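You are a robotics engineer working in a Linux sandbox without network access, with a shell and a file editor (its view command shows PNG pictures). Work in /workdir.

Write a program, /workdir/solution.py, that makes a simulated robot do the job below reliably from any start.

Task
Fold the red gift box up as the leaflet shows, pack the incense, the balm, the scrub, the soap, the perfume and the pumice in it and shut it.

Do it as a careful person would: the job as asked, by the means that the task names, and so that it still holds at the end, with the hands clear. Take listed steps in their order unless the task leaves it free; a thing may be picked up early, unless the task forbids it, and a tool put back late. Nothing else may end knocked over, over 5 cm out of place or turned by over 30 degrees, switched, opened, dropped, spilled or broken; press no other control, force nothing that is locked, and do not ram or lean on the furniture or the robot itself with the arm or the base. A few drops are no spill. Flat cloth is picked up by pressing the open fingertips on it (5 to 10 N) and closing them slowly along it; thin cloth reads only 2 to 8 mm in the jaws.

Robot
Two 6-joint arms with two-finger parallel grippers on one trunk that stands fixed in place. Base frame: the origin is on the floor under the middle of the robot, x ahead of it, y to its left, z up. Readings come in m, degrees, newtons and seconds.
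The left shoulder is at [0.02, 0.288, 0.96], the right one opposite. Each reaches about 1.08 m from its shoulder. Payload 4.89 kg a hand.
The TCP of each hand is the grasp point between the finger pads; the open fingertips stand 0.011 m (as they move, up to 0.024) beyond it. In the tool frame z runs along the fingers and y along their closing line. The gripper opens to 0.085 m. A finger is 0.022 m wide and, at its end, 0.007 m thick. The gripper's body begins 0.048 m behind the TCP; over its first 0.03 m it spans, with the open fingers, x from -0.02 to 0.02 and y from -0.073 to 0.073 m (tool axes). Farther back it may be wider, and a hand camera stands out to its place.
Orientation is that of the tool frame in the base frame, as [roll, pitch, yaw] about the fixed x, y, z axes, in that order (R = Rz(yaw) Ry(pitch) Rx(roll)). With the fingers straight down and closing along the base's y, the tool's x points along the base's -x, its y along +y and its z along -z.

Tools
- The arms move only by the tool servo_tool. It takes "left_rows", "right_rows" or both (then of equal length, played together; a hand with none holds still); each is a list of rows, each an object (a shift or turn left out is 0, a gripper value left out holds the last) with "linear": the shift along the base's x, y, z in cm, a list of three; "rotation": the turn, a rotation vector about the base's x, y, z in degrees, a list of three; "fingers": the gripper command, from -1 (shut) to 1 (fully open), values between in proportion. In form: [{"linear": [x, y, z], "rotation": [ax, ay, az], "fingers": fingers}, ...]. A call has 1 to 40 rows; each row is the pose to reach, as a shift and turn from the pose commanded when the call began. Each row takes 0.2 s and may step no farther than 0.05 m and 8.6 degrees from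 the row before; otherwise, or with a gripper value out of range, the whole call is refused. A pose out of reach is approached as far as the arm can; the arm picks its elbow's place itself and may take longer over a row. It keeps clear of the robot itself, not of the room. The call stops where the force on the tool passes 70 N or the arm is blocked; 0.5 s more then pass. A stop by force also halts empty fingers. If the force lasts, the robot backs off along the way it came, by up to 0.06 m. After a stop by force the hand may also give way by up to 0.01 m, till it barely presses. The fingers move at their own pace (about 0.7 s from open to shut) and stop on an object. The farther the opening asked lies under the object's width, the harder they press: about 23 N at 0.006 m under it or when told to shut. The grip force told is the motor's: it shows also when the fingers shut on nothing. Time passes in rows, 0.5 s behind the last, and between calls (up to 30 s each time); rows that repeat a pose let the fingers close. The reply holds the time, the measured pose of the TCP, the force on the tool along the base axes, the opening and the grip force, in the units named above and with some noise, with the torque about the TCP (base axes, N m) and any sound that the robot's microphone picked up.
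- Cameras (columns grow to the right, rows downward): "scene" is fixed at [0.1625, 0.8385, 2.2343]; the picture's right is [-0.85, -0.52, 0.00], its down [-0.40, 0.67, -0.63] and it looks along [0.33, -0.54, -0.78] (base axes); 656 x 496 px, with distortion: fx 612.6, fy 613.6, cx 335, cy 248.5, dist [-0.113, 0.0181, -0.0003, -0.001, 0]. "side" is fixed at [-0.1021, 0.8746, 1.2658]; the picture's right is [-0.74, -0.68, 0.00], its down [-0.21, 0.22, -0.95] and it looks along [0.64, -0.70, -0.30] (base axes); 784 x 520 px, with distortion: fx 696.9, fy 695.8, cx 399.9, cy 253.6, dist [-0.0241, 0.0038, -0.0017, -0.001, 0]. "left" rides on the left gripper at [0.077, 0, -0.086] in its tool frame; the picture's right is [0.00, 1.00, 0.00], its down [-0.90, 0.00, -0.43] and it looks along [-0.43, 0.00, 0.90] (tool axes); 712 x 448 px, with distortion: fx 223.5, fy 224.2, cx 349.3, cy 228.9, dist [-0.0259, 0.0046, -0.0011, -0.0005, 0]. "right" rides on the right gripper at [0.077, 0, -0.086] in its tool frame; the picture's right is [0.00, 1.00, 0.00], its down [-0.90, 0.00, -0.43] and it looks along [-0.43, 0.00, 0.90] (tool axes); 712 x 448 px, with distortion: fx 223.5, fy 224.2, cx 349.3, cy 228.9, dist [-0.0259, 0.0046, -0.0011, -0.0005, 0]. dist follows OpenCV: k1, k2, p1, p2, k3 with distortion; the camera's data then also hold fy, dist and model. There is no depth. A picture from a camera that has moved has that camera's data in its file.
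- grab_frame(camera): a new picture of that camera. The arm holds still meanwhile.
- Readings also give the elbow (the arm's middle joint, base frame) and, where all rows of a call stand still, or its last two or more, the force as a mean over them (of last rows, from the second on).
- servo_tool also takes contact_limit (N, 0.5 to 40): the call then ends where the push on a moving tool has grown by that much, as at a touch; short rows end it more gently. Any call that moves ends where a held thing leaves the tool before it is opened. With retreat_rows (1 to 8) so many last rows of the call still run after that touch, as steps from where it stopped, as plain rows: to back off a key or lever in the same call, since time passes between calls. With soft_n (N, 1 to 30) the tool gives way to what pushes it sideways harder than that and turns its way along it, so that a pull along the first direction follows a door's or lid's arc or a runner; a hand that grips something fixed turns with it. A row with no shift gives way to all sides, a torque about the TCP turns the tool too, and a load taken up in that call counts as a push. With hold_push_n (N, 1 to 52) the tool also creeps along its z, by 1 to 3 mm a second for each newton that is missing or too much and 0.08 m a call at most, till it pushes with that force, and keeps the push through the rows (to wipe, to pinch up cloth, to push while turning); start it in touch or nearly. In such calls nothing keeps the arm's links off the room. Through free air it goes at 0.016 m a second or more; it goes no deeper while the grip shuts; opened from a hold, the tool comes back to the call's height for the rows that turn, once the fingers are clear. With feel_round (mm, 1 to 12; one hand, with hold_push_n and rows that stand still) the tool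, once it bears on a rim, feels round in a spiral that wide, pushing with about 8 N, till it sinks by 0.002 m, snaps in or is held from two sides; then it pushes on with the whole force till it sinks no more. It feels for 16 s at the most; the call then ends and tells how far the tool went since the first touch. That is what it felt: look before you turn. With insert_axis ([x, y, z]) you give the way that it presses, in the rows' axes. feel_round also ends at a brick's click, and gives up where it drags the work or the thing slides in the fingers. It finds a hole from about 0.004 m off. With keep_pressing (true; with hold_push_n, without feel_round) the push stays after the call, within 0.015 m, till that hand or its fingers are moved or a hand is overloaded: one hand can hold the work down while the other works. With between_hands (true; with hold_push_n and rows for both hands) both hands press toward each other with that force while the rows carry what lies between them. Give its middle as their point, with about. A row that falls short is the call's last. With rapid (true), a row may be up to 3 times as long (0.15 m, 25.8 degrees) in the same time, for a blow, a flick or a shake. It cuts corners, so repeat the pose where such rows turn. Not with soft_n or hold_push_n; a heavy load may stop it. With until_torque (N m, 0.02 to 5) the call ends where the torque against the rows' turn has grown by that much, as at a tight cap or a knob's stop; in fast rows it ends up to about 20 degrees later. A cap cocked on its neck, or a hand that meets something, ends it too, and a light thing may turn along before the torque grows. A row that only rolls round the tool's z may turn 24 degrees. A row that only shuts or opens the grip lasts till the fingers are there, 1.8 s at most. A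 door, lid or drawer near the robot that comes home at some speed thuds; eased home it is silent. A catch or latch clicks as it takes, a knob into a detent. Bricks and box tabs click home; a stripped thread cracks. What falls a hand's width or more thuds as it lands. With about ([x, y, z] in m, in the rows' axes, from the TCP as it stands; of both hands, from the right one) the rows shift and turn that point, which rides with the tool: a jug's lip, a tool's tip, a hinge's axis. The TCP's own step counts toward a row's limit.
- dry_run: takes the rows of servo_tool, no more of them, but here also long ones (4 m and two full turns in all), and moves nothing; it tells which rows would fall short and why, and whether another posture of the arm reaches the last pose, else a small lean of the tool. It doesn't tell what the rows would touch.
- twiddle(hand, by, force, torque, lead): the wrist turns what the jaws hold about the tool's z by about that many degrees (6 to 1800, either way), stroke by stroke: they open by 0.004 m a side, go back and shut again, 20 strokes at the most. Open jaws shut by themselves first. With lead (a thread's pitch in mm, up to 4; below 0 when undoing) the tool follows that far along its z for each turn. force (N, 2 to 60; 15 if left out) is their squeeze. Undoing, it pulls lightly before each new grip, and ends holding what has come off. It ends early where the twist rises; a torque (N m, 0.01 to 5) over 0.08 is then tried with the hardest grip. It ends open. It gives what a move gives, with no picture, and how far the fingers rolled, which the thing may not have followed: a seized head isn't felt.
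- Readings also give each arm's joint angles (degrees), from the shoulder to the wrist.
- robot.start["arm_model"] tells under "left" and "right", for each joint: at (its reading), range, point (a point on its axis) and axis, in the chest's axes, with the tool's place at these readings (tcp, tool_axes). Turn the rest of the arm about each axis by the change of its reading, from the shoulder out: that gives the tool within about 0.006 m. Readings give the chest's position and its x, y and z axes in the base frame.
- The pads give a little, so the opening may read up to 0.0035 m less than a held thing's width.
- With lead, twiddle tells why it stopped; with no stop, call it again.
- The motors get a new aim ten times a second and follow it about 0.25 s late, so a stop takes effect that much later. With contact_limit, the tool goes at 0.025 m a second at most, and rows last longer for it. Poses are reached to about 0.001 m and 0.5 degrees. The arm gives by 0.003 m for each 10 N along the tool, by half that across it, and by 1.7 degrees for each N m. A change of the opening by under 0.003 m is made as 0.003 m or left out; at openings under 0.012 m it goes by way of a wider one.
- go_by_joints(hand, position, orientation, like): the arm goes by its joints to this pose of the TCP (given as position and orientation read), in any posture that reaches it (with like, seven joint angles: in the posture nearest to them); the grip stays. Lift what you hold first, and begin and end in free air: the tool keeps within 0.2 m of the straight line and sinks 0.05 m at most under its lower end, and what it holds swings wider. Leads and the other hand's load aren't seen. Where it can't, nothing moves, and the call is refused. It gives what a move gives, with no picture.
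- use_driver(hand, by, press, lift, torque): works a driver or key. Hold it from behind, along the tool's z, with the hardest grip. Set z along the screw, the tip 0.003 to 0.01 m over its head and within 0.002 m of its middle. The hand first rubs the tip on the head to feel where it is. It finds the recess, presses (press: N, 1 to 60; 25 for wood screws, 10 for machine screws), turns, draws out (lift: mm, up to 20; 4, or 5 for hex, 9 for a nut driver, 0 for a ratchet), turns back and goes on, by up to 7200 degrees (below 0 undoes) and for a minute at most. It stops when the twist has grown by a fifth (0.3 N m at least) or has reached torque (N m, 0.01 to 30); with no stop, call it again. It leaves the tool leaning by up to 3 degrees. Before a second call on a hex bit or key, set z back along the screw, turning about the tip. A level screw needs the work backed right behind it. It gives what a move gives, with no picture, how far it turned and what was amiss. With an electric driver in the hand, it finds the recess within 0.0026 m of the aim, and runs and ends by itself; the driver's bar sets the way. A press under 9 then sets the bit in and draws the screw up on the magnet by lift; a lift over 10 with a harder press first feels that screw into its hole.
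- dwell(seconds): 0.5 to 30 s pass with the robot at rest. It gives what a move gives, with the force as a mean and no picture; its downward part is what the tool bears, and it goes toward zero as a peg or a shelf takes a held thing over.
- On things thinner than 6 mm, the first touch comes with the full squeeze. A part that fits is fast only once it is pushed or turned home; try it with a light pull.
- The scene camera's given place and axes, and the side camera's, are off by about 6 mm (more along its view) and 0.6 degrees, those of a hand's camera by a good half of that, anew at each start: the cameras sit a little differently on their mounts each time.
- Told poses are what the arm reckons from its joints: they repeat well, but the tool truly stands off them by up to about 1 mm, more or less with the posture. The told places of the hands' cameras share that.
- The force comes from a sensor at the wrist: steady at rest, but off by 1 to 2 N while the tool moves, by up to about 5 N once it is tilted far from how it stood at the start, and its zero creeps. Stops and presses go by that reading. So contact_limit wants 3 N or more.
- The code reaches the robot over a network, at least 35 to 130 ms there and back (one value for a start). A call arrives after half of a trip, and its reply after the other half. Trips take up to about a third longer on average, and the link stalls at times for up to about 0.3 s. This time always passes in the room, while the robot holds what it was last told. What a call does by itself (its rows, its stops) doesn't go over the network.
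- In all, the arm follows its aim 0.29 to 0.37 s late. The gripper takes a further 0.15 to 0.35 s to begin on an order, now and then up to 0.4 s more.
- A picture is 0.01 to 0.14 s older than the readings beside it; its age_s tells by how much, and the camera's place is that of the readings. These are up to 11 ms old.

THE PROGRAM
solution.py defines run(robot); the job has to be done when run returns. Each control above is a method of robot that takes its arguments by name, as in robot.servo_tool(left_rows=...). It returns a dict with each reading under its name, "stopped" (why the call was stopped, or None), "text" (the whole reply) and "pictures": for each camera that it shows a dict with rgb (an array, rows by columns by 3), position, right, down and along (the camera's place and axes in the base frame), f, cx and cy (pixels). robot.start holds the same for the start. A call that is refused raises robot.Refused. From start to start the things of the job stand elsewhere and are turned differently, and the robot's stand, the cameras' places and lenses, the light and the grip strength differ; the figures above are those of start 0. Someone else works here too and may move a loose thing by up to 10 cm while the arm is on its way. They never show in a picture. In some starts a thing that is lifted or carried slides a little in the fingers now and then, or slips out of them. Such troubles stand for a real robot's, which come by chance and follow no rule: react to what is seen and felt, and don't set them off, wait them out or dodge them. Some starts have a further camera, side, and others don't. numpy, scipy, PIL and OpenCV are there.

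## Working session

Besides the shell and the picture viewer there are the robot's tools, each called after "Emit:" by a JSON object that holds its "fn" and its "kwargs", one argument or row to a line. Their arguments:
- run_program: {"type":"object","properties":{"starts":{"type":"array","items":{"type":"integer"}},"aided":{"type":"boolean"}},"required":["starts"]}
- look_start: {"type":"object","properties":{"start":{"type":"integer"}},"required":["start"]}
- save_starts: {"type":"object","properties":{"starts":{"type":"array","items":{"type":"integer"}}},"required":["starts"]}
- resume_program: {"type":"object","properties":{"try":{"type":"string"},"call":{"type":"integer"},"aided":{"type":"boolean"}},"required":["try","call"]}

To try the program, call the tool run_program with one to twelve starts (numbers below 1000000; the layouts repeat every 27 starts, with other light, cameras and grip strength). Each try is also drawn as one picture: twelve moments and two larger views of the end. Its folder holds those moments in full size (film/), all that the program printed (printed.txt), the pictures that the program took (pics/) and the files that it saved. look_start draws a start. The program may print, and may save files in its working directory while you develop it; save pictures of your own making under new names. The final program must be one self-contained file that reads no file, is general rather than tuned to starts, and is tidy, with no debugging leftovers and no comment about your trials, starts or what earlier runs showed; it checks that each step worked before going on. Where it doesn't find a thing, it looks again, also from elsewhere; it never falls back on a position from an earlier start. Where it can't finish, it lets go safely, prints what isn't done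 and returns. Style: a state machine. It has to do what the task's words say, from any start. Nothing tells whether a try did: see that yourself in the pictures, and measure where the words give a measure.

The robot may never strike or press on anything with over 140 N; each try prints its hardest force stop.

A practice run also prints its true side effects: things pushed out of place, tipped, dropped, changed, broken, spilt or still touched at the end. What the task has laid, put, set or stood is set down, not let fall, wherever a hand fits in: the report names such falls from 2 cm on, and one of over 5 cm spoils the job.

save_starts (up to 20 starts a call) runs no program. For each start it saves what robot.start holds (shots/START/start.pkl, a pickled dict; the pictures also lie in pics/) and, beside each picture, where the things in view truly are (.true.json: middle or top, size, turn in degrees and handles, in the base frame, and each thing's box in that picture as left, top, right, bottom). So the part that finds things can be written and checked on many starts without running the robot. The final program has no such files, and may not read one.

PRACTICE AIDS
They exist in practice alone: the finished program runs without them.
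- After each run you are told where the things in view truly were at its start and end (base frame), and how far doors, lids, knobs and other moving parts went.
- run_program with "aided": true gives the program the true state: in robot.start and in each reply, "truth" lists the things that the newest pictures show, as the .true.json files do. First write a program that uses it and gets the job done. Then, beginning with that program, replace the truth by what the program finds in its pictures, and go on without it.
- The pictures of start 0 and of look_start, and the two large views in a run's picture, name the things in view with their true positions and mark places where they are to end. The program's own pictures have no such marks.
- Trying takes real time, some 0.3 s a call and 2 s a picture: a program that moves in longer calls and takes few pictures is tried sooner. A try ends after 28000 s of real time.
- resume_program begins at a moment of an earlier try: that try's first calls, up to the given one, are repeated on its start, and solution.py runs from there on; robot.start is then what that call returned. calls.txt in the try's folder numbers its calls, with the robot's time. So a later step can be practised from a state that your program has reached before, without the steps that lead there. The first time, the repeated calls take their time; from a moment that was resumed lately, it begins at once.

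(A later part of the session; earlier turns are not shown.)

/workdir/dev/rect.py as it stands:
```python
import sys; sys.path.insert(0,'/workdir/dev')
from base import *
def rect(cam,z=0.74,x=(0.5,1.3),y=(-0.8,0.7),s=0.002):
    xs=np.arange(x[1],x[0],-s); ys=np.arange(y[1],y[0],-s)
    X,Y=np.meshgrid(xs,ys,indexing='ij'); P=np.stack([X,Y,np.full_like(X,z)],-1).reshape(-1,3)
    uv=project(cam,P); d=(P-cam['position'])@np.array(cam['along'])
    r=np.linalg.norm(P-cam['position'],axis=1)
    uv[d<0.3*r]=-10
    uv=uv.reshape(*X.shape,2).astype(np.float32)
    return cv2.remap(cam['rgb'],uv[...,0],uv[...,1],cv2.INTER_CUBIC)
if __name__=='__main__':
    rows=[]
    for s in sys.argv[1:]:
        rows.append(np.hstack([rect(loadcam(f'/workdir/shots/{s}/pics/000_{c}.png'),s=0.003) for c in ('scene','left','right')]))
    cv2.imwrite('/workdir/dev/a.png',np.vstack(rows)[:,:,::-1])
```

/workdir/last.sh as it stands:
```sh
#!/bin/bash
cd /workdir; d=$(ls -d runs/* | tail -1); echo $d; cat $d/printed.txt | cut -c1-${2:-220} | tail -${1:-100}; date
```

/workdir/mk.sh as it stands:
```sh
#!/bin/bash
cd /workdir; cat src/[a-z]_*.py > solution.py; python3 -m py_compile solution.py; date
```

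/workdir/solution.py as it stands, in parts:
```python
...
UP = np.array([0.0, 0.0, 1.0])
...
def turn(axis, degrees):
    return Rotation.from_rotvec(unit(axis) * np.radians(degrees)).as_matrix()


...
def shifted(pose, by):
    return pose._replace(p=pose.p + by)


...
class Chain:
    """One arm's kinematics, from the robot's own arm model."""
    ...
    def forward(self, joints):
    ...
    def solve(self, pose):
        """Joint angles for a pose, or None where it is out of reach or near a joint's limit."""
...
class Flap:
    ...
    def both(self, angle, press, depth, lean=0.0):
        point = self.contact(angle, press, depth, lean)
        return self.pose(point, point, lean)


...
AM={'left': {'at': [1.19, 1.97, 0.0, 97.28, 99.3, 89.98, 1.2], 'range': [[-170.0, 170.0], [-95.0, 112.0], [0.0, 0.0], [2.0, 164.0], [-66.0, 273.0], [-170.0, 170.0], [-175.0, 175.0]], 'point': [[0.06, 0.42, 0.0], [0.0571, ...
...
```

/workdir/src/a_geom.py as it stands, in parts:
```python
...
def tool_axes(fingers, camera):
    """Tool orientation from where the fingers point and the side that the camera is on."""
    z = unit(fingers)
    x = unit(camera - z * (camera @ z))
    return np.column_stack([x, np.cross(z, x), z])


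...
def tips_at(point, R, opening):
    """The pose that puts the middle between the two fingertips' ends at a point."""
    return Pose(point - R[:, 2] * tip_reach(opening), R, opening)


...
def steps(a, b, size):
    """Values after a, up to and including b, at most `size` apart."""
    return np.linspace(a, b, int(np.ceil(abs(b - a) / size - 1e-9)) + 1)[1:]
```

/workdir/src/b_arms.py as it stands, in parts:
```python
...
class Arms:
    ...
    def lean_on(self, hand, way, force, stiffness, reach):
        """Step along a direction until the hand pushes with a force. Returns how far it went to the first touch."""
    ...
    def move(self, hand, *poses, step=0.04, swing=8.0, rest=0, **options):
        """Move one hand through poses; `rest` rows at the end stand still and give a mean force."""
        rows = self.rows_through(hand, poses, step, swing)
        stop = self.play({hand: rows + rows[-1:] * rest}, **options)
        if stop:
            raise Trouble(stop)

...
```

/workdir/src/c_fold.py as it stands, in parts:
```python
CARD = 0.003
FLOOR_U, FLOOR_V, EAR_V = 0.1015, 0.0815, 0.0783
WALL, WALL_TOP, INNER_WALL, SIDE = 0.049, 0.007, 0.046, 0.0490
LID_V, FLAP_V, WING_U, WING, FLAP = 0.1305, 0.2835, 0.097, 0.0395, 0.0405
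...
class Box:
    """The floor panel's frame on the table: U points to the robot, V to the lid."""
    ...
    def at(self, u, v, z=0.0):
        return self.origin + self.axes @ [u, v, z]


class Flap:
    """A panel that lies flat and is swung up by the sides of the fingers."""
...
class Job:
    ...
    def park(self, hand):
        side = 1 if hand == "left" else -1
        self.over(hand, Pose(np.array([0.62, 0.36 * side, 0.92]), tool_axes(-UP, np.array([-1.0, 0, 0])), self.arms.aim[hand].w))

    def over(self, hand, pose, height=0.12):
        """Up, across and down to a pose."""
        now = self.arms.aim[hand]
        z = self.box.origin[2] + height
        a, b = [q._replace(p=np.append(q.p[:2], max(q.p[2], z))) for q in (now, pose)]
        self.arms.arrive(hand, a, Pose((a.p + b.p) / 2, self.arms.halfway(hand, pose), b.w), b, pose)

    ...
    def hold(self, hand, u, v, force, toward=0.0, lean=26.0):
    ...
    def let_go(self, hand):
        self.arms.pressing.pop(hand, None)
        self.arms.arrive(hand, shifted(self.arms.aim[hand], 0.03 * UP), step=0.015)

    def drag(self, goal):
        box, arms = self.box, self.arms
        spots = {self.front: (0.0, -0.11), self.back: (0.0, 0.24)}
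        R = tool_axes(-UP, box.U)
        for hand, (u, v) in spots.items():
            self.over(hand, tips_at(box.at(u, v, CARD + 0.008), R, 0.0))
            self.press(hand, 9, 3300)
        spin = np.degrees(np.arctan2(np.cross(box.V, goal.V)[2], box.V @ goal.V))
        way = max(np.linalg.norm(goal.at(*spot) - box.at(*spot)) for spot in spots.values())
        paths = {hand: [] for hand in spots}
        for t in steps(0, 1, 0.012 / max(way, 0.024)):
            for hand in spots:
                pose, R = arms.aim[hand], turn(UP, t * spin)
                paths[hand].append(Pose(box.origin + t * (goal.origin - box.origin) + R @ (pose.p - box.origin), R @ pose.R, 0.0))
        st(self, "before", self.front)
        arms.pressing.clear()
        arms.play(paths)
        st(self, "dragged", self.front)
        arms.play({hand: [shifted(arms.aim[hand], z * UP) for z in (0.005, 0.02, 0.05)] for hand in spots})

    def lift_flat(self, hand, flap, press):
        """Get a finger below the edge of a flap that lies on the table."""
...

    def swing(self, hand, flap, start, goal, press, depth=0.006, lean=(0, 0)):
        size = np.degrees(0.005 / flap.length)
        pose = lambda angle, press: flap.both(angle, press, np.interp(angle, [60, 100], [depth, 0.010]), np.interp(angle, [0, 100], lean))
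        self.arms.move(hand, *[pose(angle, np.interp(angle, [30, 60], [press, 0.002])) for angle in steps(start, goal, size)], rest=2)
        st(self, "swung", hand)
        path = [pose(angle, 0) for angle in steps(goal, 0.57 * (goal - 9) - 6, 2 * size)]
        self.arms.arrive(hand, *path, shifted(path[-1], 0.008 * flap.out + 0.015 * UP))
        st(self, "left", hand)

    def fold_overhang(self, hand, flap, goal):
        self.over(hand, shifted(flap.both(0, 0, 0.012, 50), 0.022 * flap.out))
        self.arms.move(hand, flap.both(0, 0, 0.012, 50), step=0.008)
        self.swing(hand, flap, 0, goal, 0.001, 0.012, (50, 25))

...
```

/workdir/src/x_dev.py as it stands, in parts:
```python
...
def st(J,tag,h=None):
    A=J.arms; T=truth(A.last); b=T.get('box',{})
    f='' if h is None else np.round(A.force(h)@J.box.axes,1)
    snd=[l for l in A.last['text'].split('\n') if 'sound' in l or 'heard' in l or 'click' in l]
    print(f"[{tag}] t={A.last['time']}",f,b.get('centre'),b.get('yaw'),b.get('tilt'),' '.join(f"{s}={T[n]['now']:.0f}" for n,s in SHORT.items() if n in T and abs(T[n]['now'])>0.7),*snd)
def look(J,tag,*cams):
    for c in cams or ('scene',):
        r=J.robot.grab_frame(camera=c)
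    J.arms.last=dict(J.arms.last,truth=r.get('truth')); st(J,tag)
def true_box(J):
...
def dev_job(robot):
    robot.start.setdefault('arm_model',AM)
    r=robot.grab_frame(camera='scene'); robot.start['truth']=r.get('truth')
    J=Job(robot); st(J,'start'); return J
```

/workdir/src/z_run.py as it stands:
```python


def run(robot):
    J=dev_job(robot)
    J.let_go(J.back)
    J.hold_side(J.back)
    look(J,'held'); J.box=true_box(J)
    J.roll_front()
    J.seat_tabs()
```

Emit:
{"fn": "resume_program", "kwargs": {
  "try": "015_start3",
  "call": 119,
  "aided": true
}}

```text
start 3: the program ran to its end; ended at 340 s after 40 calls; force stops 0; side effects: none; picture: runs/023_start3/film.png
truly, at the start (base frame, m): red gift box middle [0.755, 0.047, 0.741], turned -175.0 degrees; incense middle [1.02, 0.349, 0.751], turned 4.0 degrees; red gift box inside top [0.755, 0.045, 0.743], turned -175.0 degrees; balm middle [0.828, 0.366, 0.751], turned 72.0 degrees; scrub middle [0.908, 0.261, 0.751], turned 23.0 degrees; soap middle [0.93, -0.348, 0.75], turned -129.0 degrees; perfume middle [0.732, -0.415, 0.751], turned -44.0 degrees; pumice middle [0.83, -0.407, 0.749], turned -4.0 degrees; red gift box right lid wing middle [0.658, -0.173, 0.741], turned to 0.0 degrees (shut 90.0, open 0.0); red gift box lid flap middle [0.782, -0.256, 0.741], turned to 0.0 degrees (shut 90.0, open 0.0); red gift box right back ear middle [0.639, -0.069, 0.741], turned to 0.0 degrees (shut 90.0, open 0.0); red gift box lid middle [0.773, -0.159, 0.741], turned to 0.0 degrees (shut 90.0, open 0.0); red gift box right front ear middle [0.62, 0.143, 0.741], turned to -0.0 degrees (shut 90.0, open 0.0); red gift box inner wall middle [0.741, 0.208, 0.741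], turned to -0.0 degrees (shut 90.0, open 0.0); red gift box back wall middle [0.764, -0.059, 0.741], turned to -0.0 degrees (shut 90.0, open 0.0); red gift box wall top middle [0.743, 0.181, 0.741], turned to -0.0 degrees (shut 90.0, open 0.0)
truly, at the end (base frame, m): red gift box middle [0.703, 0.042, 0.742], turned -178.0 degrees; incense middle [1.02, 0.349, 0.751], turned 4.0 degrees; red gift box inside top [0.703, 0.04, 0.743], turned -178.0 degrees; balm middle [0.828, 0.366, 0.751], turned 72.0 degrees; scrub middle [0.908, 0.261, 0.751], turned 23.0 degrees; soap middle [0.93, -0.348, 0.75], turned -129.0 degrees; perfume middle [0.732, -0.415, 0.751], turned -44.0 degrees; pumice middle [0.83, -0.407, 0.749], turned -4.0 degrees; red gift box wall top middle [0.7, 0.12, 0.79], turned to 93.5 degrees (shut 90.0, open 0.0); red gift box left front ear middle [0.772, 0.122, 0.765], turned to 89.6 degrees (shut 90.0, open 0.0); red gift box front wall middle [0.7, 0.123, 0.766], turned to 89.4 degrees (shut 90.0, open 0.0); red gift box inner wall middle [0.7, 0.116, 0.766], turned to 85.6 degrees (shut 90.0, open 0.0); red gift box left side middle [0.803, 0.045, 0.766], turned to 91.5 degrees (shut 90.0, open 0.0); red gift box right side middle [0.601, 0.038, 0.766], turned to 89.8 degrees (shut 90.0, open 0.0); red gift box left back ear middle [0.779, -0.035, 0.765], turned to 87.5 degrees (shut 90.0, open 0.0); red gift box right back ear middle [0.631, -0.04, 0.766], turned to 87.8 degrees (shut 90.0, open 0.0)
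truly, parts that move: red gift box right lid wing turns from 90 (shut) to 0 (open) degrees: 0 at the start, 0 to 0 on the way, 0 at the end; red gift box lid flap turns from 90 (shut) to 0 (open) degrees: 0 at the start, 0 to 0 on the way, 0 at the end; red gift box right back ear turns from 90 (shut) to 0 (open) degrees: 0 at the start, 0 to 88 on the way, 87.8 at the end; red gift box lid turns from 90 (shut) to 0 (open) degrees: 0 at the start, 0 to 0 on the way, 0 at the end; red gift box right front ear turns from 90 (shut) to 0 (open) degrees: -0 at the start, -0 to 111 on the way, 89.6 at the end; red gift box inner wall turns from 90 (shut) to 0 (open) degrees: -0 at the start, -0 to 110.6 on the way, 85.6 at the end; red gift box back wall turns from 90 (shut) to 0 (open) degrees: -0 at the start, -0 to 0.1 on the way, 0.1 at the end; red gift box wall top turns from 90 (shut) to 0 (open) degrees: -0 at the start, -0 to 95 on the way, 93.5 at the end
90 lbe=88 fw=90 wt=66 iw=18
[turned] t=294.9 [-0.8 -1.   3.8] [0.7, 0.041, 0.741] -178.0 0 rs=84 ls=92 rfe=111 lfe=90 lbe=88 fw=90 wt=68 iw=17
[down] t=298.1 [0.3 0.2 3.1] [0.7, 0.041, 0.741] -178.0 0 rs=88 ls=92 rfe=91 lfe=90 lbe=88 fw=89 wt=75 iw=70
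[z 0.014 w 0.0308] t=299.7 [-1.6  1.3  0.9] [0.7, 0.041, 0.741] -178.0 0 rs=88 ls=92 rfe=90 lfe=90 lbe=88 fw=88 wt=76 iw=74
[z 0.016 w 0.0204] t=301.6 [-1.8  2.3 -0.9] [0.7, 0.041, 0.742] -178.0 0 rs=88 ls=92 rfe=90 lfe=90 lbe=88 fw=88 wt=76 iw=88
[z 0.018 w 0.0140] t=303.4 [-2.2  2.7 -3.9] [0.7, 0.042, 0.742] -179.0 0 rs=88 ls=92 rfe=90 lfe=90 lbe=88 fw=89 wt=72 iw=101
[z 0.019 w 0.0092] t=305.4 [ 1.3 -0.3 -3.8] [0.7, 0.041, 0.743] -178.0 1 rs=88 ls=92 rfe=90 lfe=90 lbe=88 fw=90 wt=70 iw=110
[z 0.014 w 0.0092] t=307.3 [ 2.6 -1.4  1.1] [0.7, 0.042, 0.741] -179.0 0 rs=88 ls=92 rfe=90 lfe=90 lbe=88 fw=90 wt=70 iw=111
[side free] t=310.3 [-1.5 -0.6 -0.4] [0.702, 0.041, 0.742] -179.0 0 rs=88 ls=92 rfe=90 lfe=90 lbe=88 fw=90 wt=70 iw=111
[top [-0.0001 -0.0006 -0.0051]] t=316.7 [0.4 0.2 8.7] [0.701, 0.041, 0.742] -178.0 0 rs=88 ls=92 rfe=90 lfe=90 lbe=88 fw=90 wt=70 iw=111
[top [-0.0003 -0.0007 -0.0053]] t=319.5 [ 3.2  1.6 17.3] [0.702, 0.041, 0.742] -178.0 0 rs=88 ls=92 rfe=90 lfe=90 lbe=88 fw=90 wt=70 iw=110
[top [-0.0006 -0.0005 -0.0056]] t=322.4 [ 5.1  0.5 26. ] [0.702, 0.041, 0.742] -178.0 0 rs=88 ls=92 rfe=90 lfe=90 lbe=88 fw=90 wt=70 iw=110
[top [-0.0007 -0.0001 -0.0063]] t=328.2 [ 5.7  2.5 36.2] [0.702, 0.041, 0.742] -178.0 0 rs=89 ls=92 rfe=90 lfe=90 lbe=88 fw=90 wt=78 iw=102
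[pull [-0.0009 -0.0002 -0.0068] [-4.78 -2.52 35.03]] t=329.6 [-3.2 -1.3  8.1] [0.702, 0.041, 0.742] -178.0 0 rs=89 ls=92 rfe=90 lfe=90 lbe=88 fw=90 wt=82 iw=99 heard: click, click
[pull [-0.0009  0.0003 -0.0077] [-3.87 -2.78 33.49]] t=331.0 [-1.  -2.1 15.7] [0.702, 0.041, 0.742] -178.0 0 rs=89 ls=92 rfe=90 lfe=90 lbe=88 fw=90 wt=89 iw=91
[pull [-0.0009 -0.     -0.0083] [-2.86 -2.76 31.84]] t=332.5 [ 1.1 -3.1 22.8] [0.702, 0.041, 0.742] -178.0 0 rs=90 ls=92 rfe=90 lfe=90 lbe=88 fw=90 wt=94 iw=86
[open] t=336.6 [-0.2  0.1  0.2] [0.703, 0.041, 0.742] -178.0 0 rs=90 ls=92 rfe=90 lfe=90 lbe=88 fw=90 wt=95 iw=86
[front up] t=338.3 [ 3.8  1.3 32.6] [0.703, 0.042, 0.742] -178.0 0 rs=90 ls=92 rfe=90 lfe=90 lbe=88 fw=90 wt=95 iw=86
[back up] t=339.9 [-1.3 -0.5 -0.3] [0.703, 0.042, 0.742] -178.0 0 rs=90 ls=92 rfe=90 lfe=90 lbe=88 fw=89 wt=94 iw=86
[front] t=339.9  [0.703, 0.042, 0.742] -178.0 0 rs=90 ls=92 rfe=90 lfe=90 lbe=88 fw=89 wt=94 iw=86
```

```bash
cd /workdir
tail -3 runs/023_start3/calls.txt; python3 dev/rect.py 3 7 >/dev/null; python3 - <<'E'
s=open('/workdir/src/c_fold.py').read()
s=s.replace("def drag(self, goal):","def drag(self, goal, front=-0.11):").replace("self.front: (0.0, -0.11)","self.front: (0.0, front)")
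s=s.replace("np.interp(angle, [0, 100], lean))","np.interp(angle, [0, 100, 160], lean))").replace("lean=(0, 0)):","lean=(0, 0, 0)):").replace("0.012, (50, 25))","0.012, (50, 25, 0))")
s+='''
    def crease_lid(self):
        hand, holder = self.back, self.front
        self.park(hand)
        self.hold(holder, 0.02, 0.1865, 25, toward=35, lean=30)
        look(self, "wings")
        self.box = box = true_box(self)
        flap = Flap(box.at(-WING_U, 0.2215, CARD / 2), -box.U, WING, box.V, box.U)
        self.swing(hand, flap, self.lift_flat(hand, flap, 0.0025), 178, 0.0025)
        self.let_go(holder)
        self.park(hand)
        self.hold(holder, -0.02, 0.18, 25)
        look(self, "wings")
        self.box = box = true_box(self)
        self.fold_overhang(hand, Flap(box.at(WING_U, 0.2215, CARD / 2), box.U, WING, box.V, box.U, 0.0), 178)
        look(self, "wings")
        self.fold_overhang(hand, Flap(box.at(0.07, FLAP_V, CARD / 2), box.V, FLAP, box.U, box.V, 0.0), 110)
        self.let_go(holder)

    def raise_back(self):
        hand, holder = self.back, self.front
        self.hold(holder, 0.0, 0.03, 25)
        look(self, "back")
        self.box = box = true_box(self)
        self.fold_overhang(hand, Flap(box.at(0.075, FLOOR_V, CARD / 2), box.V, FLAP_V - FLOOR_V, box.U, box.V, 0.0), 95)
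        self.let_go(holder)
        look(self, "back", "side")
'''
open('/workdir/src/c_fold.py','w').write(s)
open('/workdir/src/z_run.py','w').write('''

def run(robot):
    J=dev_job(robot)
    J.park(J.front); J.park(J.back)
    look(J,'held'); J.box=true_box(J)
    J.drag(Box(J.box.origin+[-0.032,0,0],J.box.V),0.0)
    look(J,'held'); J.box=true_box(J)
    J.crease_lid()
    J.raise_back()
''')
E
./mk.sh
```

```text
157 339.9 s servo_tool
158 339.9 s grab_frame
159 340.0 s grab_frame
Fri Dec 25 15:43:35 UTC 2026
```

View /workdir/dev/a.png

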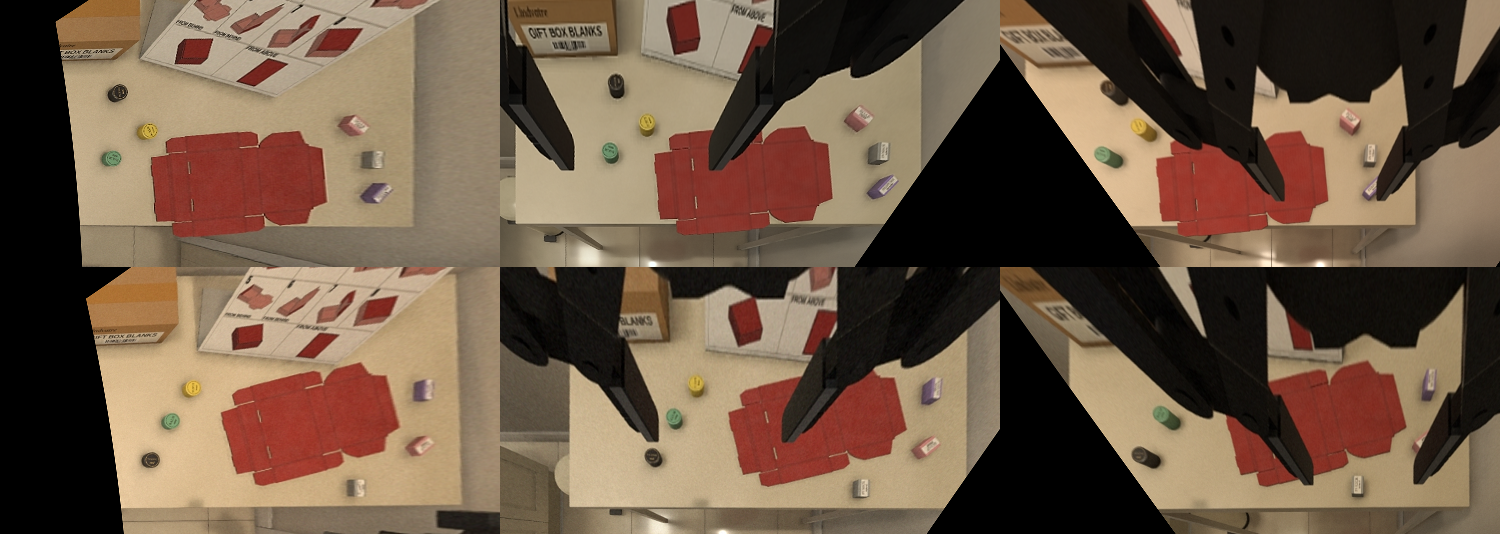

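Emit:
{"fn": "resume_program", "kwargs": {
  "try": "023_start3",
  "call": 157,
  "aided": true
}}

```text
start 3: the program crashed; ended at 444 s after 49 calls; force stops 0; side effects: gift set lid is still touched; picture: runs/024_start3/film.png
truly, at the start (base frame, m): red gift box middle [0.755, 0.047, 0.741], turned -175.0 degrees; incense middle [1.02, 0.349, 0.751], turned 4.0 degrees; red gift box inside top [0.755, 0.045, 0.743], turned -175.0 degrees; balm middle [0.828, 0.366, 0.751], turned 72.0 degrees; scrub middle [0.908, 0.261, 0.751], turned 23.0 degrees; soap middle [0.93, -0.348, 0.75], turned -129.0 degrees; perfume middle [0.732, -0.415, 0.751], turned -44.0 degrees; pumice middle [0.83, -0.407, 0.749], turned -4.0 degrees; red gift box right lid wing middle [0.658, -0.173, 0.741], turned to 0.0 degrees (shut 90.0, open 0.0); red gift box lid flap middle [0.782, -0.256, 0.741], turned to 0.0 degrees (shut 90.0, open 0.0); red gift box right back ear middle [0.639, -0.069, 0.741], turned to 0.0 degrees (shut 90.0, open 0.0); red gift box lid middle [0.773, -0.159, 0.741], turned to 0.0 degrees (shut 90.0, open 0.0); red gift box right front ear middle [0.62, 0.143, 0.741], turned to -0.0 degrees (shut 90.0, open 0.0); red gift box inner wall middle [0.741, 0.208, 0.741], turned to -0.0 degrees (shut 90.0, open 0.0); red gift box back wall middle [0.764, -0.059, 0.741], turned to -0.0 degrees (shut 90.0, open 0.0); red gift box wall top middle [0.743, 0.181, 0.741], turned to -0.0 degrees (shut 90.0, open 0.0)
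truly, at the end (base frame, m): red gift box middle [0.683, 0.04, 0.741], turned -179.0 degrees; incense middle [1.02, 0.349, 0.751], turned 4.0 degrees; red gift box inside top [0.683, 0.039, 0.743], turned -179.0 degrees; balm middle [0.828, 0.366, 0.751], turned 72.0 degrees; scrub middle [0.908, 0.261, 0.751], turned 23.0 degrees; soap middle [0.93, -0.348, 0.75], turned -129.0 degrees; perfume middle [0.732, -0.415, 0.751], turned -44.0 degrees; pumice middle [0.83, -0.407, 0.749], turned -4.0 degrees; red gift box lid middle [0.688, -0.167, 0.741], turned to 0.1 degrees (shut 90.0, open 0.0); red gift box back wall middle [0.685, -0.066, 0.741], turned to -0.1 degrees (shut 90.0, open 0.0); red gift box left lid wing middle [0.783, -0.168, 0.76], turned to 94.3 degrees (shut 90.0, open 0.0); red gift box left back ear middle [0.758, -0.037, 0.765], turned to 87.4 degrees (shut 90.0, open 0.0); red gift box right lid wing middle [0.591, -0.172, 0.76], turned to 90.7 degrees (shut 90.0, open 0.0); red gift box lid flap middle [0.69, -0.263, 0.742], turned to 0.2 degrees (shut 90.0, open 0.0); red gift box right back ear middle [0.61, -0.041, 0.766], turned to 87.7 degrees (shut 90.0, open 0.0); red gift box left side middle [0.783, 0.043, 0.766], turned to 91.4 degrees (shut 90.0, open 0.0)
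truly, parts that move: red gift box right lid wing turns from 90 (shut) to 0 (open) degrees: 0 at the start, 0 to 172 on the way, 90.7 at the end; red gift box lid flap turns from 90 (shut) to 0 (open) degrees: 0 at the start, 0 to 0.2 on the way, 0.2 at the end; red gift box right back ear turns from 90 (shut) to 0 (open) degrees: 0 at the start, 0 to 88 on the way, 87.7 at the end; red gift box lid turns from 90 (shut) to 0 (open) degrees: 0 at the start, 0 to 0.1 on the way, 0.1 at the end; red gift box right front ear turns from 90 (shut) to 0 (open) degrees: -0 at the start, -0 to 111 on the way, 89.6 at the end; red gift box inner wall turns from 90 (shut) to 0 (open) degrees: -0 at the start, -0 to 110.6 on the way, 85.6 at the end; red gift box back wall turns from 90 (shut) to 0 (open) degrees: -0 at the start, -0.1 to 0.1 on the way, -0.1 at the end; red gift box wall top turns from 90 (shut) to 0 (open) degrees: -0 at the start, -0 to 95 on the way, 93.5 at the end
wt=94 iw=86
[press] t=380.1 [ 6.3 -3.6 23.3] [0.682, 0.041, 0.742] -179.0 0 rs=90 rbe=88 lbe=87
[wings] t=380.1  [0.682, 0.041, 0.742] -179.0 0 rs=90 rbe=88 lbe=87
[table] t=390.6 [-1.1 -0.4  1.8] [0.682, 0.041, 0.742] -179.0 0 rs=90 rbe=88 lbe=87
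[edge -0.0004 0.0001] t=393.5 [-8.3 -0.7  0. ] [0.682, 0.041, 0.742] -179.0 0 rs=90 rbe=88 lbe=87
[A] t=395.5 [-7.2  1.6 -0.9] [0.682, 0.041, 0.742] -179.0 0 rs=90 rbe=88 lbe=87 lw=8
[lifted] t=399.0 [-9.5 -0.1 -0.1] [0.682, 0.041, 0.742] -179.0 0 rs=90 rbe=88 lbe=87 lw=34
[swung] t=404.8 [ 1.1  0.2 11.1] [0.682, 0.041, 0.742] -179.0 0 rs=90 rbe=88 lbe=87 lw=172
[left] t=410.2 [ 0.6 -0.2 -0.2] [0.682, 0.041, 0.742] -179.0 0 rs=90 rbe=88 lbe=87 lw=94
[press] t=424.9 [ 4.6 -2.8 23.9] [0.682, 0.041, 0.741] -179.0 0 ls=91 rbe=88 lbe=87 lw=94
[wings] t=424.9  [0.682, 0.041, 0.741] -179.0 0 ls=91 rbe=88 lbe=87 lw=94
[swung] t=436.0 [2.7 0.6 7.6] [0.682, 0.041, 0.742] -179.0 0 ls=91 rbe=88 lbe=87 rw=172 lw=94
[left] t=438.9 [ 0.1 -0.1 -0.9] [0.682, 0.041, 0.742] -179.0 0 ls=91 rbe=88 lbe=87 rw=91 lw=94
[wings] t=438.9  [0.682, 0.041, 0.742] -179.0 0 ls=91 rbe=88 lbe=87 rw=91 lw=94
Traceback (most recent call last):
  File "solution.py", line 534, in run
    J.crease_lid()
    ~~~~~~~~~~~~^^
  File "solution.py", line 483, in crease_lid
    self.fold_overhang(hand, Flap(box.at(0.07, FLAP_V, CARD / 2), box.V, FLAP, box.U, box.V, 0.0), 110)
    ~~~~~~~~~~~~~~~~~~^^^^^^^^^^^^^^^^^^^^^^^^^^^^^^^^^^^^^^^^^^^^^^^^^^^^^^^^^^^^^^^^^^^^^^^^^^^^^^^^^
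  File "solution.py", line 353, in fold_overhang
    self.over(hand, shifted(flap.both(0, 0, 0.012, 50), 0.022 * flap.out))
    ~~~~~~~~~^^^^^^^^^^^^^^^^^^^^^^^^^^^^^^^^^^^^^^^^^^^^^^^^^^^^^^^^^^^^^
  File "solution.py", line 273, in over
    self.arms.arrive(hand, a, Pose((a.p + b.p) / 2, self.arms.halfway(hand, pose), b.w), b, pose)
    ~~~~~~~~~~~~~~~~^^^^^^^^^^^^^^^^^^^^^^^^^^^^^^^^^^^^^^^^^^^^^^^^^^^^^^^^^^^^^^^^^^^^^^^^^^^^^
  File "solution.py", line 197, in arrive
    self.move(hand, *poses, rest=3, **options)
    ~~~~~~~~~^^^^^^^^^^^^^^^^^^^^^^^^^^^^^^^^^
  File "solution.py", line 193, in move
    raise Trouble(stop)
<run_path>.Trouble: stopped in row 15 (right hand): the arm was blocked (forearm on something outside); the commanded pose is now the measured one
```

```bash
cd /workdir && ./last.sh
```

```text
runs/024_start3
[start] t=339.9  [0.703, 0.042, 0.742] -178.0 0 rs=90 ls=92 rfe=90 lfe=90 lbe=88 fw=89 wt=94 iw=86
[held] t=348.5  [0.703, 0.042, 0.742] -178.0 0 rfe=90 lfe=90 fw=89 wt=94 iw=86
[press] t=357.2 [ 2.2 -1.   8. ] [0.703, 0.042, 0.741] -178.0 0 rs=90 ls=92 rfe=90 lfe=90 rbe=88 fw=89 wt=94 iw=86
[press] t=365.8 [2.2 0.4 8.3] [0.703, 0.041, 0.741] -178.0 0 rs=90 ls=92 rfe=90 fw=89 wt=94 iw=86
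[before] t=365.8 [ 1.6 -0.8  7.6] [0.703, 0.041, 0.741] -178.0 0 rs=90 ls=92 rfe=90 fw=89 wt=94 iw=86
[dragged] t=367.0 [-3.4 -0.7  6.1] [0.683, 0.041, 0.741] -179.0 0 rs=90 rfe=90 rbe=88 fw=89 wt=94 iw=86
[held] t=368.4  [0.682, 0.041, 0.742] -179.0 0 rs=90 rfe=90 rbe=88 fw=89 wt=94 iw=86
[press] t=380.1 [ 6.3 -3.6 23.3] [0.682, 0.041, 0.742] -179.0 0 rs=90 rbe=88 lbe=87
[wings] t=380.1  [0.682, 0.041, 0.742] -179.0 0 rs=90 rbe=88 lbe=87
[table] t=390.6 [-1.1 -0.4  1.8] [0.682, 0.041, 0.742] -179.0 0 rs=90 rbe=88 lbe=87
[edge -0.0004 0.0001] t=393.5 [-8.3 -0.7  0. ] [0.682, 0.041, 0.742] -179.0 0 rs=90 rbe=88 lbe=87
[A] t=395.5 [-7.2  1.6 -0.9] [0.682, 0.041, 0.742] -179.0 0 rs=90 rbe=88 lbe=87 lw=8
[lifted] t=399.0 [-9.5 -0.1 -0.1] [0.682, 0.041, 0.742] -179.0 0 rs=90 rbe=88 lbe=87 lw=34
[swung] t=404.8 [ 1.1  0.2 11.1] [0.682, 0.041, 0.742] -179.0 0 rs=90 rbe=88 lbe=87 lw=172
[left] t=410.2 [ 0.6 -0.2 -0.2] [0.682, 0.041, 0.742] -179.0 0 rs=90 rbe=88 lbe=87 lw=94
[press] t=424.9 [ 4.6 -2.8 23.9] [0.682, 0.041, 0.741] -179.0 0 ls=91 rbe=88 lbe=87 lw=94
[wings] t=424.9  [0.682, 0.041, 0.741] -179.0 0 ls=91 rbe=88 lbe=87 lw=94
[swung] t=436.0 [2.7 0.6 7.6] [0.682, 0.041, 0.742] -179.0 0 ls=91 rbe=88 lbe=87 rw=172 lw=94
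[left] t=438.9 [ 0.1 -0.1 -0.9] [0.682, 0.041, 0.742] -179.0 0 ls=91 rbe=88 lbe=87 rw=91 lw=94
[wings] t=438.9  [0.682, 0.041, 0.742] -179.0 0 ls=91 rbe=88 lbe=87 rw=91 lw=94
Traceback (most recent call last):
  File "solution.py", line 534, in run
    J.crease_lid()
    ~~~~~~~~~~~~^^
  File "solution.py", line 483, in crease_lid
    self.fold_overhang(hand, Flap(box.at(0.07, FLAP_V, CARD / 2), box.V, FLAP, box.U, box.V, 0.0), 110)
    ~~~~~~~~~~~~~~~~~~^^^^^^^^^^^^^^^^^^^^^^^^^^^^^^^^^^^^^^^^^^^^^^^^^^^^^^^^^^^^^^^^^^^^^^^^^^^^^^^^^
  File "solution.py", line 353, in fold_overhang
    self.over(hand, shifted(flap.both(0, 0, 0.012, 50), 0.022 * flap.out))
    ~~~~~~~~~^^^^^^^^^^^^^^^^^^^^^^^^^^^^^^^^^^^^^^^^^^^^^^^^^^^^^^^^^^^^^
  File "solution.py", line 273, in over
    self.arms.arrive(hand, a, Pose((a.p + b.p) / 2, self.arms.halfway(hand, pose), b.w), b, pose)
    ~~~~~~~~~~~~~~~~^^^^^^^^^^^^^^^^^^^^^^^^^^^^^^^^^^^^^^^^^^^^^^^^^^^^^^^^^^^^^^^^^^^^^^^^^^^^^
  File "solution.py", line 197, in arrive
    self.move(hand, *poses, rest=3, **options)
    ~~~~~~~~~^^^^^^^^^^^^^^^^^^^^^^^^^^^^^^^^^
  File "solution.py", line 193, in move
    raise Trouble(stop)
<run_path>.Trouble: stopped in row 15 (right hand): the arm was blocked (forearm on something outside); the commanded pose is now the measured one
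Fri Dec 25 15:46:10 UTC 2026
```

View /workdir/runs/024_start3/film.png

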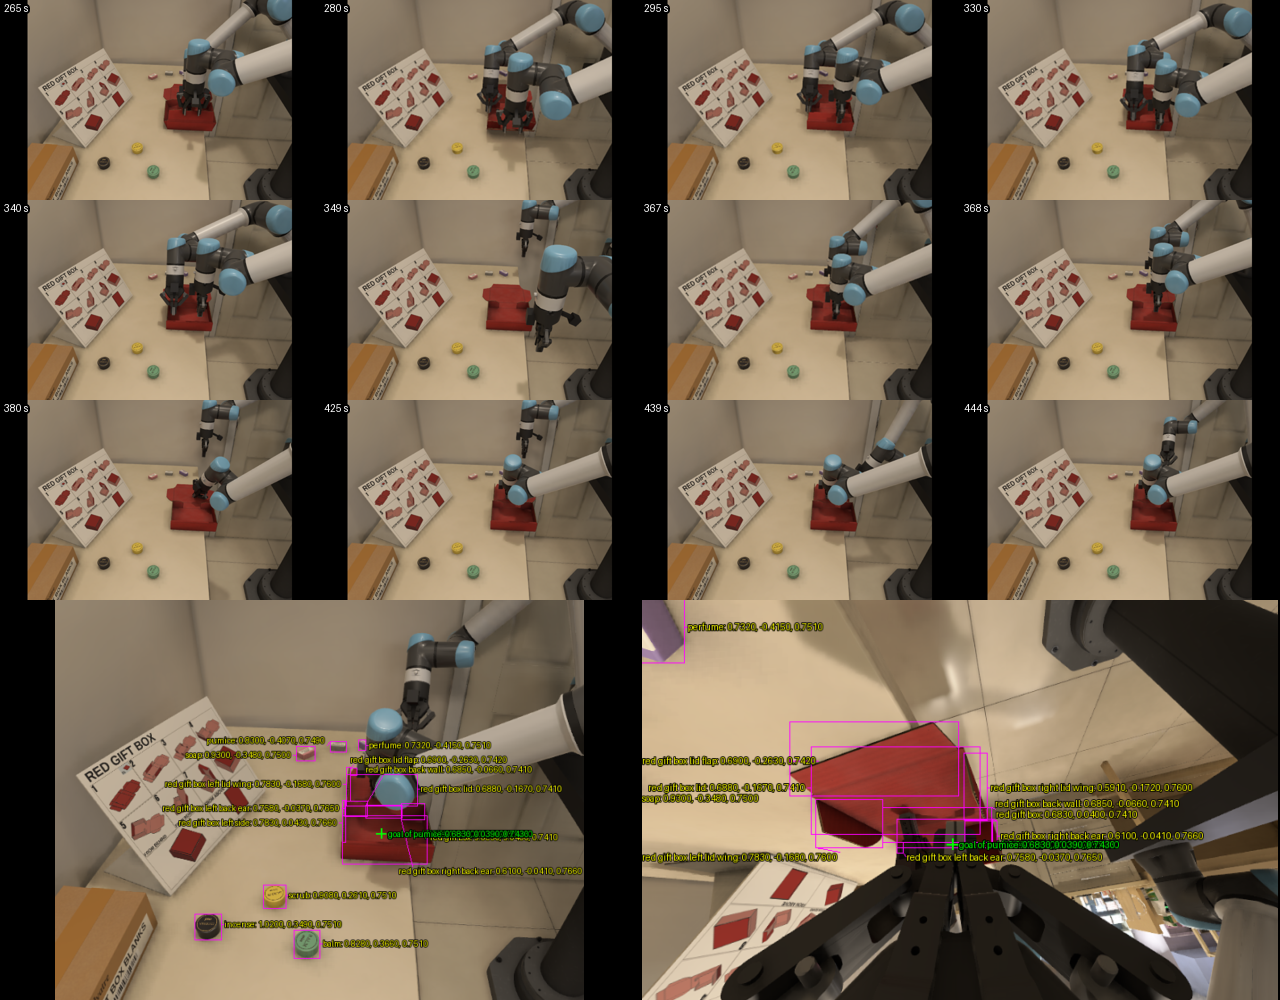

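```bash
cd /workdir && tail -8 runs/024_start3/calls.txt; cat dev/kin.py | head -40; cat dev/base.py; ls runs/024_start3/film
```

```text
199 424.9 s grab_frame
200 428.8 s servo_tool
201 430.0 s servo_tool
202 436.0 s servo_tool
203 438.9 s servo_tool
204 438.9 s grab_frame
205 442.4 s servo_tool
206 443.6 s servo_tool
import pickle, numpy as np
from scipy.spatial.transform import Rotation as Rot
AM=pickle.load(open('/workdir/shots/0/start.pkl','rb'))['arm_model']
IDX=[0,1,3,4,5,6]
class Kin:
    def __init__(s,h):
        m=AM[h]; s.at=np.array(m['at'])[IDX]; s.pt=np.array(m['point'])[IDX]+[0,0,0.96]; s.ax=np.array(m['axis'])[IDX]
        s.ax/=np.linalg.norm(s.ax,axis=1)[:,None]; s.rng=np.array(m['range'])[IDX]; s.tcp=np.array(m['tcp'])+[0,0,0.96]; s.R=np.array(m['tool_axes']).T
    def fk(s,q):
        R=np.eye(3); t=np.zeros(3); pts=[];axs=[]
        for i in range(6):
            pts.append(R@s.pt[i]+t); axs.append(R@s.ax[i])
            Ri=Rot.from_rotvec(s.ax[i]*np.radians(q[i]-s.at[i])).as_matrix()
            t=t+R@(s.pt[i]-Ri@s.pt[i]); R=R@Ri
        return R@s.tcp+t,R@s.R,np.array(pts),np.array(axs)
    def ik(s,p,R,q=None):
        q=np.array(s.at if q is None else q,float)
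        for it in range(60):
            p0,R0,pts,axs=s.fk(q)
            e=np.r_[p-p0,0.3*Rot.from_matrix(R@R0.T).as_rotvec()]
            if np.linalg.norm(e)<1e-4: break
            J=np.vstack([np.cross(axs,p0-pts).T,0.3*axs.T])
            d=np.degrees(J.T@np.linalg.solve(J@J.T+1e-4*np.eye(6),e)); d*=min(1,15/np.abs(d).max())
            q=np.clip(q+d,s.rng[:,0],s.rng[:,1])
        return q,np.linalg.norm(e)
if __name__=='__main__':
    np.set_printoptions(precision=3,suppress=True)
    k=Kin('left'); R=np.diag([-1.,1,-1])
    for x in (0.8,0.85,0.88,0.9,0.92):
        print(x,[ (y,round(k.ik(np.array([x,y,0.765]),R)[0][2])) for y in (0.2,0.1,0.05,0,-0.05,-0.1)])
import numpy as np, cv2, json, pickle
from scipy.spatial.transform import Rotation as Rot, Slerp
np.set_printoptions(precision=4,suppress=True,linewidth=200)
def unit(v):
    v=np.asarray(v,float); return v/np.linalg.norm(v)
def rot(axis,deg): return Rot.from_rotvec(unit(axis)*np.radians(deg)).as_matrix()
def frame(z,y=None,x=None):
    z=unit(z)
    if y is not None:
        y=np.asarray(y,float); y=unit(y-z*(y@z)); x=np.cross(y,z)
    else:
        x=np.asarray(x,float); x=unit(x-z*(x@z)); y=np.cross(z,x)
    return np.column_stack([x,y,z])
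def project(cam,P):
    P=np.atleast_2d(np.asarray(P,float))-np.asarray(cam['position'])
    x=P@np.asarray(cam['right']); y=P@np.asarray(cam['down']); z=P@np.asarray(cam['along'])
    x=x/z;y=y/z
    k1,k2,p1,p2,k3=cam.get('dist',[0]*5); r2=x*x+y*y; d=1+k1*r2+k2*r2*r2+k3*r2**3
    u=x*d+2*p1*x*y+p2*(r2+2*x*x); v=y*d+p1*(r2+2*y*y)+2*p2*x*y
    return np.column_stack([cam['f']*u+cam['cx'],cam.get('fy',cam['f'])*v+cam['cy']])
def rays(cam,uv):
    K=np.array([[cam['f'],0,cam['cx']],[0,cam.get('fy',cam['f']),cam['cy']],[0,0,1.]])
    n=cv2.undistortPointsIter(np.asarray(uv,float).reshape(-1,1,2),K,np.asarray(cam.get('dist',[0]*5),float),None,None,(3,30,1e-9)).reshape(-1,2)
    return n[:,:1]*np.asarray(cam['right'])+n[:,1:]*np.asarray(cam['down'])+np.asarray(cam['along'])
def onplane(cam,uv,z):
    d=rays(cam,uv); p=np.asarray(cam['position']); return p+d*((z-p[2])/d[:,2:3])
def triang(cams,uvs):
    A=np.zeros((3,3));b=np.zeros(3)
    for c,uv in zip(cams,uvs):
        d=unit(rays(c,[uv])[0]); M=np.eye(3)-np.outer(d,d); A+=M; b+=M@np.asarray(c['position'])
    return np.linalg.solve(A,b)
def loadcam(png):
    c=json.load(open(png[:-4]+'.json')); c['rgb']=cv2.imread(png)[:,:,::-1].copy(); return c
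00_265s.png
01_280s.png
02_295s.png
03_330s.png
04_340s.png
05_349s.png
06_367s.png
07_368s.png
08_380s.png
09_425s.png
10_439s.png
11_444s.png
```

```bash
cd /workdir && cat > dev/t1.py <<'E'
import sys; sys.path.insert(0,'/workdir')
from solution import *
import json,pickle
ch=Chain(AM['right'],np.array([0,0,.96]))
box=Box(np.array([.682,.041,.74]),turn(UP,-179)[:,1])
flap=Flap(box.at(0.07, FLAP_V, CARD / 2), box.V, FLAP, box.U, box.V, 0.0)
for lean in (50,40,30,20,0):
    p=shifted(flap.both(0, 0, 0.012, lean), 0.022 * flap.out+0.1*UP)
    q=ch.solve(p); print(lean,q.round(0)); print(ch.forward(q)[2].round(3).tolist())
E
python3 dev/t1.py; cat dev/rect.py; python3 -c "
import pickle
s=pickle.load(open('/workdir/shots/3/start.pkl','rb')); print(s.keys()); print(s['text'][:1500])"
```

```text
50 [ -23.   29.  110.  113.   45. -124.]
[[0.06, -0.42, 0.96], [0.113, -0.293, 0.96], [0.251, -0.492, 1.333], [0.489, -0.591, 1.038], [0.538, -0.473, 1.038], [0.62, -0.431, 0.931]]
40 [ -20.   26.  111.  121.   53. -116.]
[[0.06, -0.42, 0.96], [0.106, -0.29, 0.96], [0.236, -0.476, 1.343], [0.488, -0.565, 1.056], [0.531, -0.446, 1.056], [0.62, -0.414, 0.951]]
30 [ -16.   24.  112.  126.   61. -110.]
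[[0.06, -0.42, 0.96], [0.098, -0.287, 0.96], [0.225, -0.461, 1.35], [0.49, -0.537, 1.071], [0.526, -0.415, 1.071], [0.619, -0.393, 0.968]]
20 [ -12.   22.  111.  129.   71. -104.]
[[0.06, -0.42, 0.96], [0.089, -0.285, 0.96], [0.218, -0.447, 1.354], [0.496, -0.507, 1.083], [0.522, -0.383, 1.083], [0.619, -0.369, 0.981]]
0 [ -3.  22. 110. 132.  90. -94.]
[[0.06, -0.42, 0.96], [0.068, -0.282, 0.96], [0.219, -0.422, 1.354], [0.511, -0.438, 1.094], [0.518, -0.312, 1.094], [0.618, -0.317, 0.994]]
import sys; sys.path.insert(0,'/workdir/dev')
from base import *
def rect(cam,z=0.74,x=(0.5,1.3),y=(-0.8,0.7),s=0.002):
    xs=np.arange(x[1],x[0],-s); ys=np.arange(y[1],y[0],-s)
    X,Y=np.meshgrid(xs,ys,indexing='ij'); P=np.stack([X,Y,np.full_like(X,z)],-1).reshape(-1,3)
    uv=project(cam,P); d=(P-cam['position'])@np.array(cam['along'])
    r=np.linalg.norm(P-cam['position'],axis=1)
    uv[d<0.3*r]=-10
    uv=uv.reshape(*X.shape,2).astype(np.float32)
    return cv2.remap(cam['rgb'],uv[...,0],uv[...,1],cv2.INTER_CUBIC)
if __name__=='__main__':
    rows=[]
    for s in sys.argv[1:]:
        rows.append(np.hstack([rect(loadcam(f'/workdir/shots/{s}/pics/000_{c}.png'),s=0.003) for c in ('scene','left','right')]))
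    cv2.imwrite('/workdir/dev/a.png',np.vstack(rows)[:,:,::-1])
dict_keys(['stopped', 'text', 'time', 'left_position', 'left_orientation', 'left_ft_force', 'left_ft_torque', 'left_opening', 'left_finger_force', 'left_joint angles', 'left_elbow', 'right_position', 'right_orientation', 'right_ft_force', 'right_ft_torque', 'right_opening', 'right_finger_force', 'right_joint angles', 'right_elbow', 'chest position', 'chest axes', 'pictures', 'arm_model'])
time: 0.0
left_position: [0.5588, 0.2754, 1.0796]
left_orientation: [-180.0, 0.0, 180.0]
left_ft_force: [0.0, 0.0, 0.0]
left_ft_torque: [0.0, 0.0, 0.0]
left_opening: 0.0852
left_finger_force: 0.1
left_joint angles: [1.2, 2.0, 0.0, 97.3, 99.3, 90.0, 1.2]
left_elbow: [0.074, 0.413, 1.385]
right_position: [0.5588, -0.2907, 0.9825]
right_orientation: [-180.0, 0.0, 180.0]
right_ft_force: [0.0, 0.0, 0.0]
right_ft_torque: [0.0, 0.0, 0.0]
right_opening: 0.0852
right_finger_force: 0.1
right_joint angles: [-0.5, 5.3, 0.0, 108.6, 113.8, 90.0, -0.5]
right_elbow: [0.1, -0.413, 1.3829]
chest position: [-0.0001, -0.0002, 0.9603]
chest axes: [[1.0, 0.0, 0.0], [0.0, 1.0, 0.0], [0.0, 0.0, 1.0]]
```

View /workdir/runs/024_start3/film/11_444s.png

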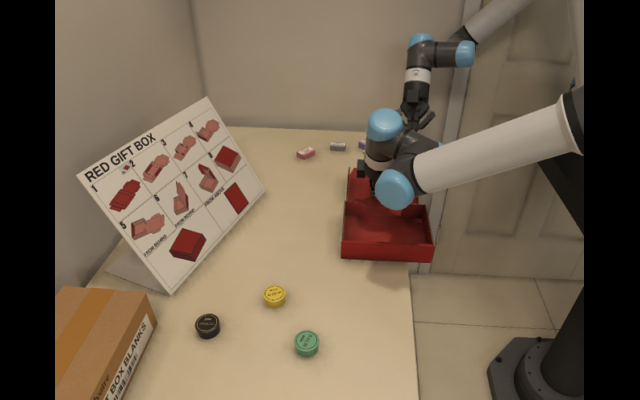

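```bash
cd /workdir
python3 - <<'E'
s=open('/workdir/src/c_fold.py').read()
s=s.replace("def fold_overhang(self, hand, flap, goal):","def fold_overhang(self, hand, flap, goal, lean=50):").replace("flap.both(0, 0, 0.012, 50)","flap.both(0, 0, 0.012, lean)").replace("(50, 25, 0))","(lean, 25, 0))")
s=s.replace('''        self.fold_overhang(hand, Flap(box.at(0.07, FLAP_V, CARD / 2), box.V, FLAP, box.U, box.V, 0.0), 110)
        self.let_go(holder)
''','''
    def crease_flap(self, goal):
        hand, holder, box = self.back, self.front, self.box
        flap = Flap(box.at(-0.02, FLAP_V, CARD / 2), box.V, FLAP, box.U, box.V)
        self.swing(hand, flap, self.lift_flat(hand, flap, 0.003), goal, 0.003)
        self.let_go(holder)
''')
s=s.replace("box.U, box.V, 0.0), 95)","box.U, box.V, 0.0), 93, 30)").replace('''        self.let_go(holder)
        look(self, "back", "side")
''','''        look(self, "back", "side")

    def shut(self):
        hand, holder, box, arms = self.back, self.front, self.box, self.arms
        wall = Flap(box.at(0, FLOOR_V, CARD / 2), box.V, FLAP_V - FLOOR_V, box.U, box.V, 0.0)
        lid = Flap(wall.hinge + WALL * UP, box.V, FLAP_V - LID_V, box.U, box.V, 0.0)
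        self.over(hand, shifted(wall.both(28, 0, 0.02, 25), 0.03 * box.V), height=0.24)
        arms.move(hand, *[wall.both(angle, 0, 0.02, 25) for angle in steps(28, 90, 4)], rest=2)
        st(self, "upright", hand)
        arms.move(hand, *[lid.both(angle, 0, 0.02, 25) for angle in steps(90, 110, 4)], rest=2)
        st(self, "110", hand)
        arms.pressing.clear()
        arms.move(holder, shifted(arms.aim[holder], 0.015 * UP), shifted(arms.aim[holder], 0.08 * UP - 0.07 * box.V))
        self.over(holder, tips_at(box.at(0, -0.19, 0.10), tool_axes(-UP + 0.5 * box.V, -box.V), 0.0))
        st(self, "free", hand)
        for a in (110, 130, 145, 160, 170):
            b = {110: 130, 130: 145, 145: 160, 160: 170, 170: 181}[a]
            arms.move(hand, *[lid.both(angle, 0, 0.02, np.interp(angle, [110, 160], [25, 0])) for angle in steps(a, b, 3)], rest=2)
            look(self, "lid %d" % b, "side", holder)
            st(self, "lid %d" % b, hand)
        arms.lean_on(hand, -UP, 15, 3300, 0.005)
        st(self, "pressed", hand)
        for z in (0.006, 0.01, 0.03, 0.08):
            arms.move(hand, shifted(arms.aim[hand], z * UP), rest=2)
            st(self, "up", hand)
        look(self, "end", "side", holder)
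''')
open('/workdir/src/c_fold.py','w').write(s)
open('/workdir/src/z_run.py','w').write('''

def run(robot):
    J=dev_job(robot)
    J.let_go(J.front)
    J.hold(J.front, -0.02, 0.18, 25)
    look(J,'held'); J.box=true_box(J)
    J.crease_flap(178)
    J.raise_back()
    J.shut()
''')
E
./mk.sh
```

```text
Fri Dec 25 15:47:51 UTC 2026
```

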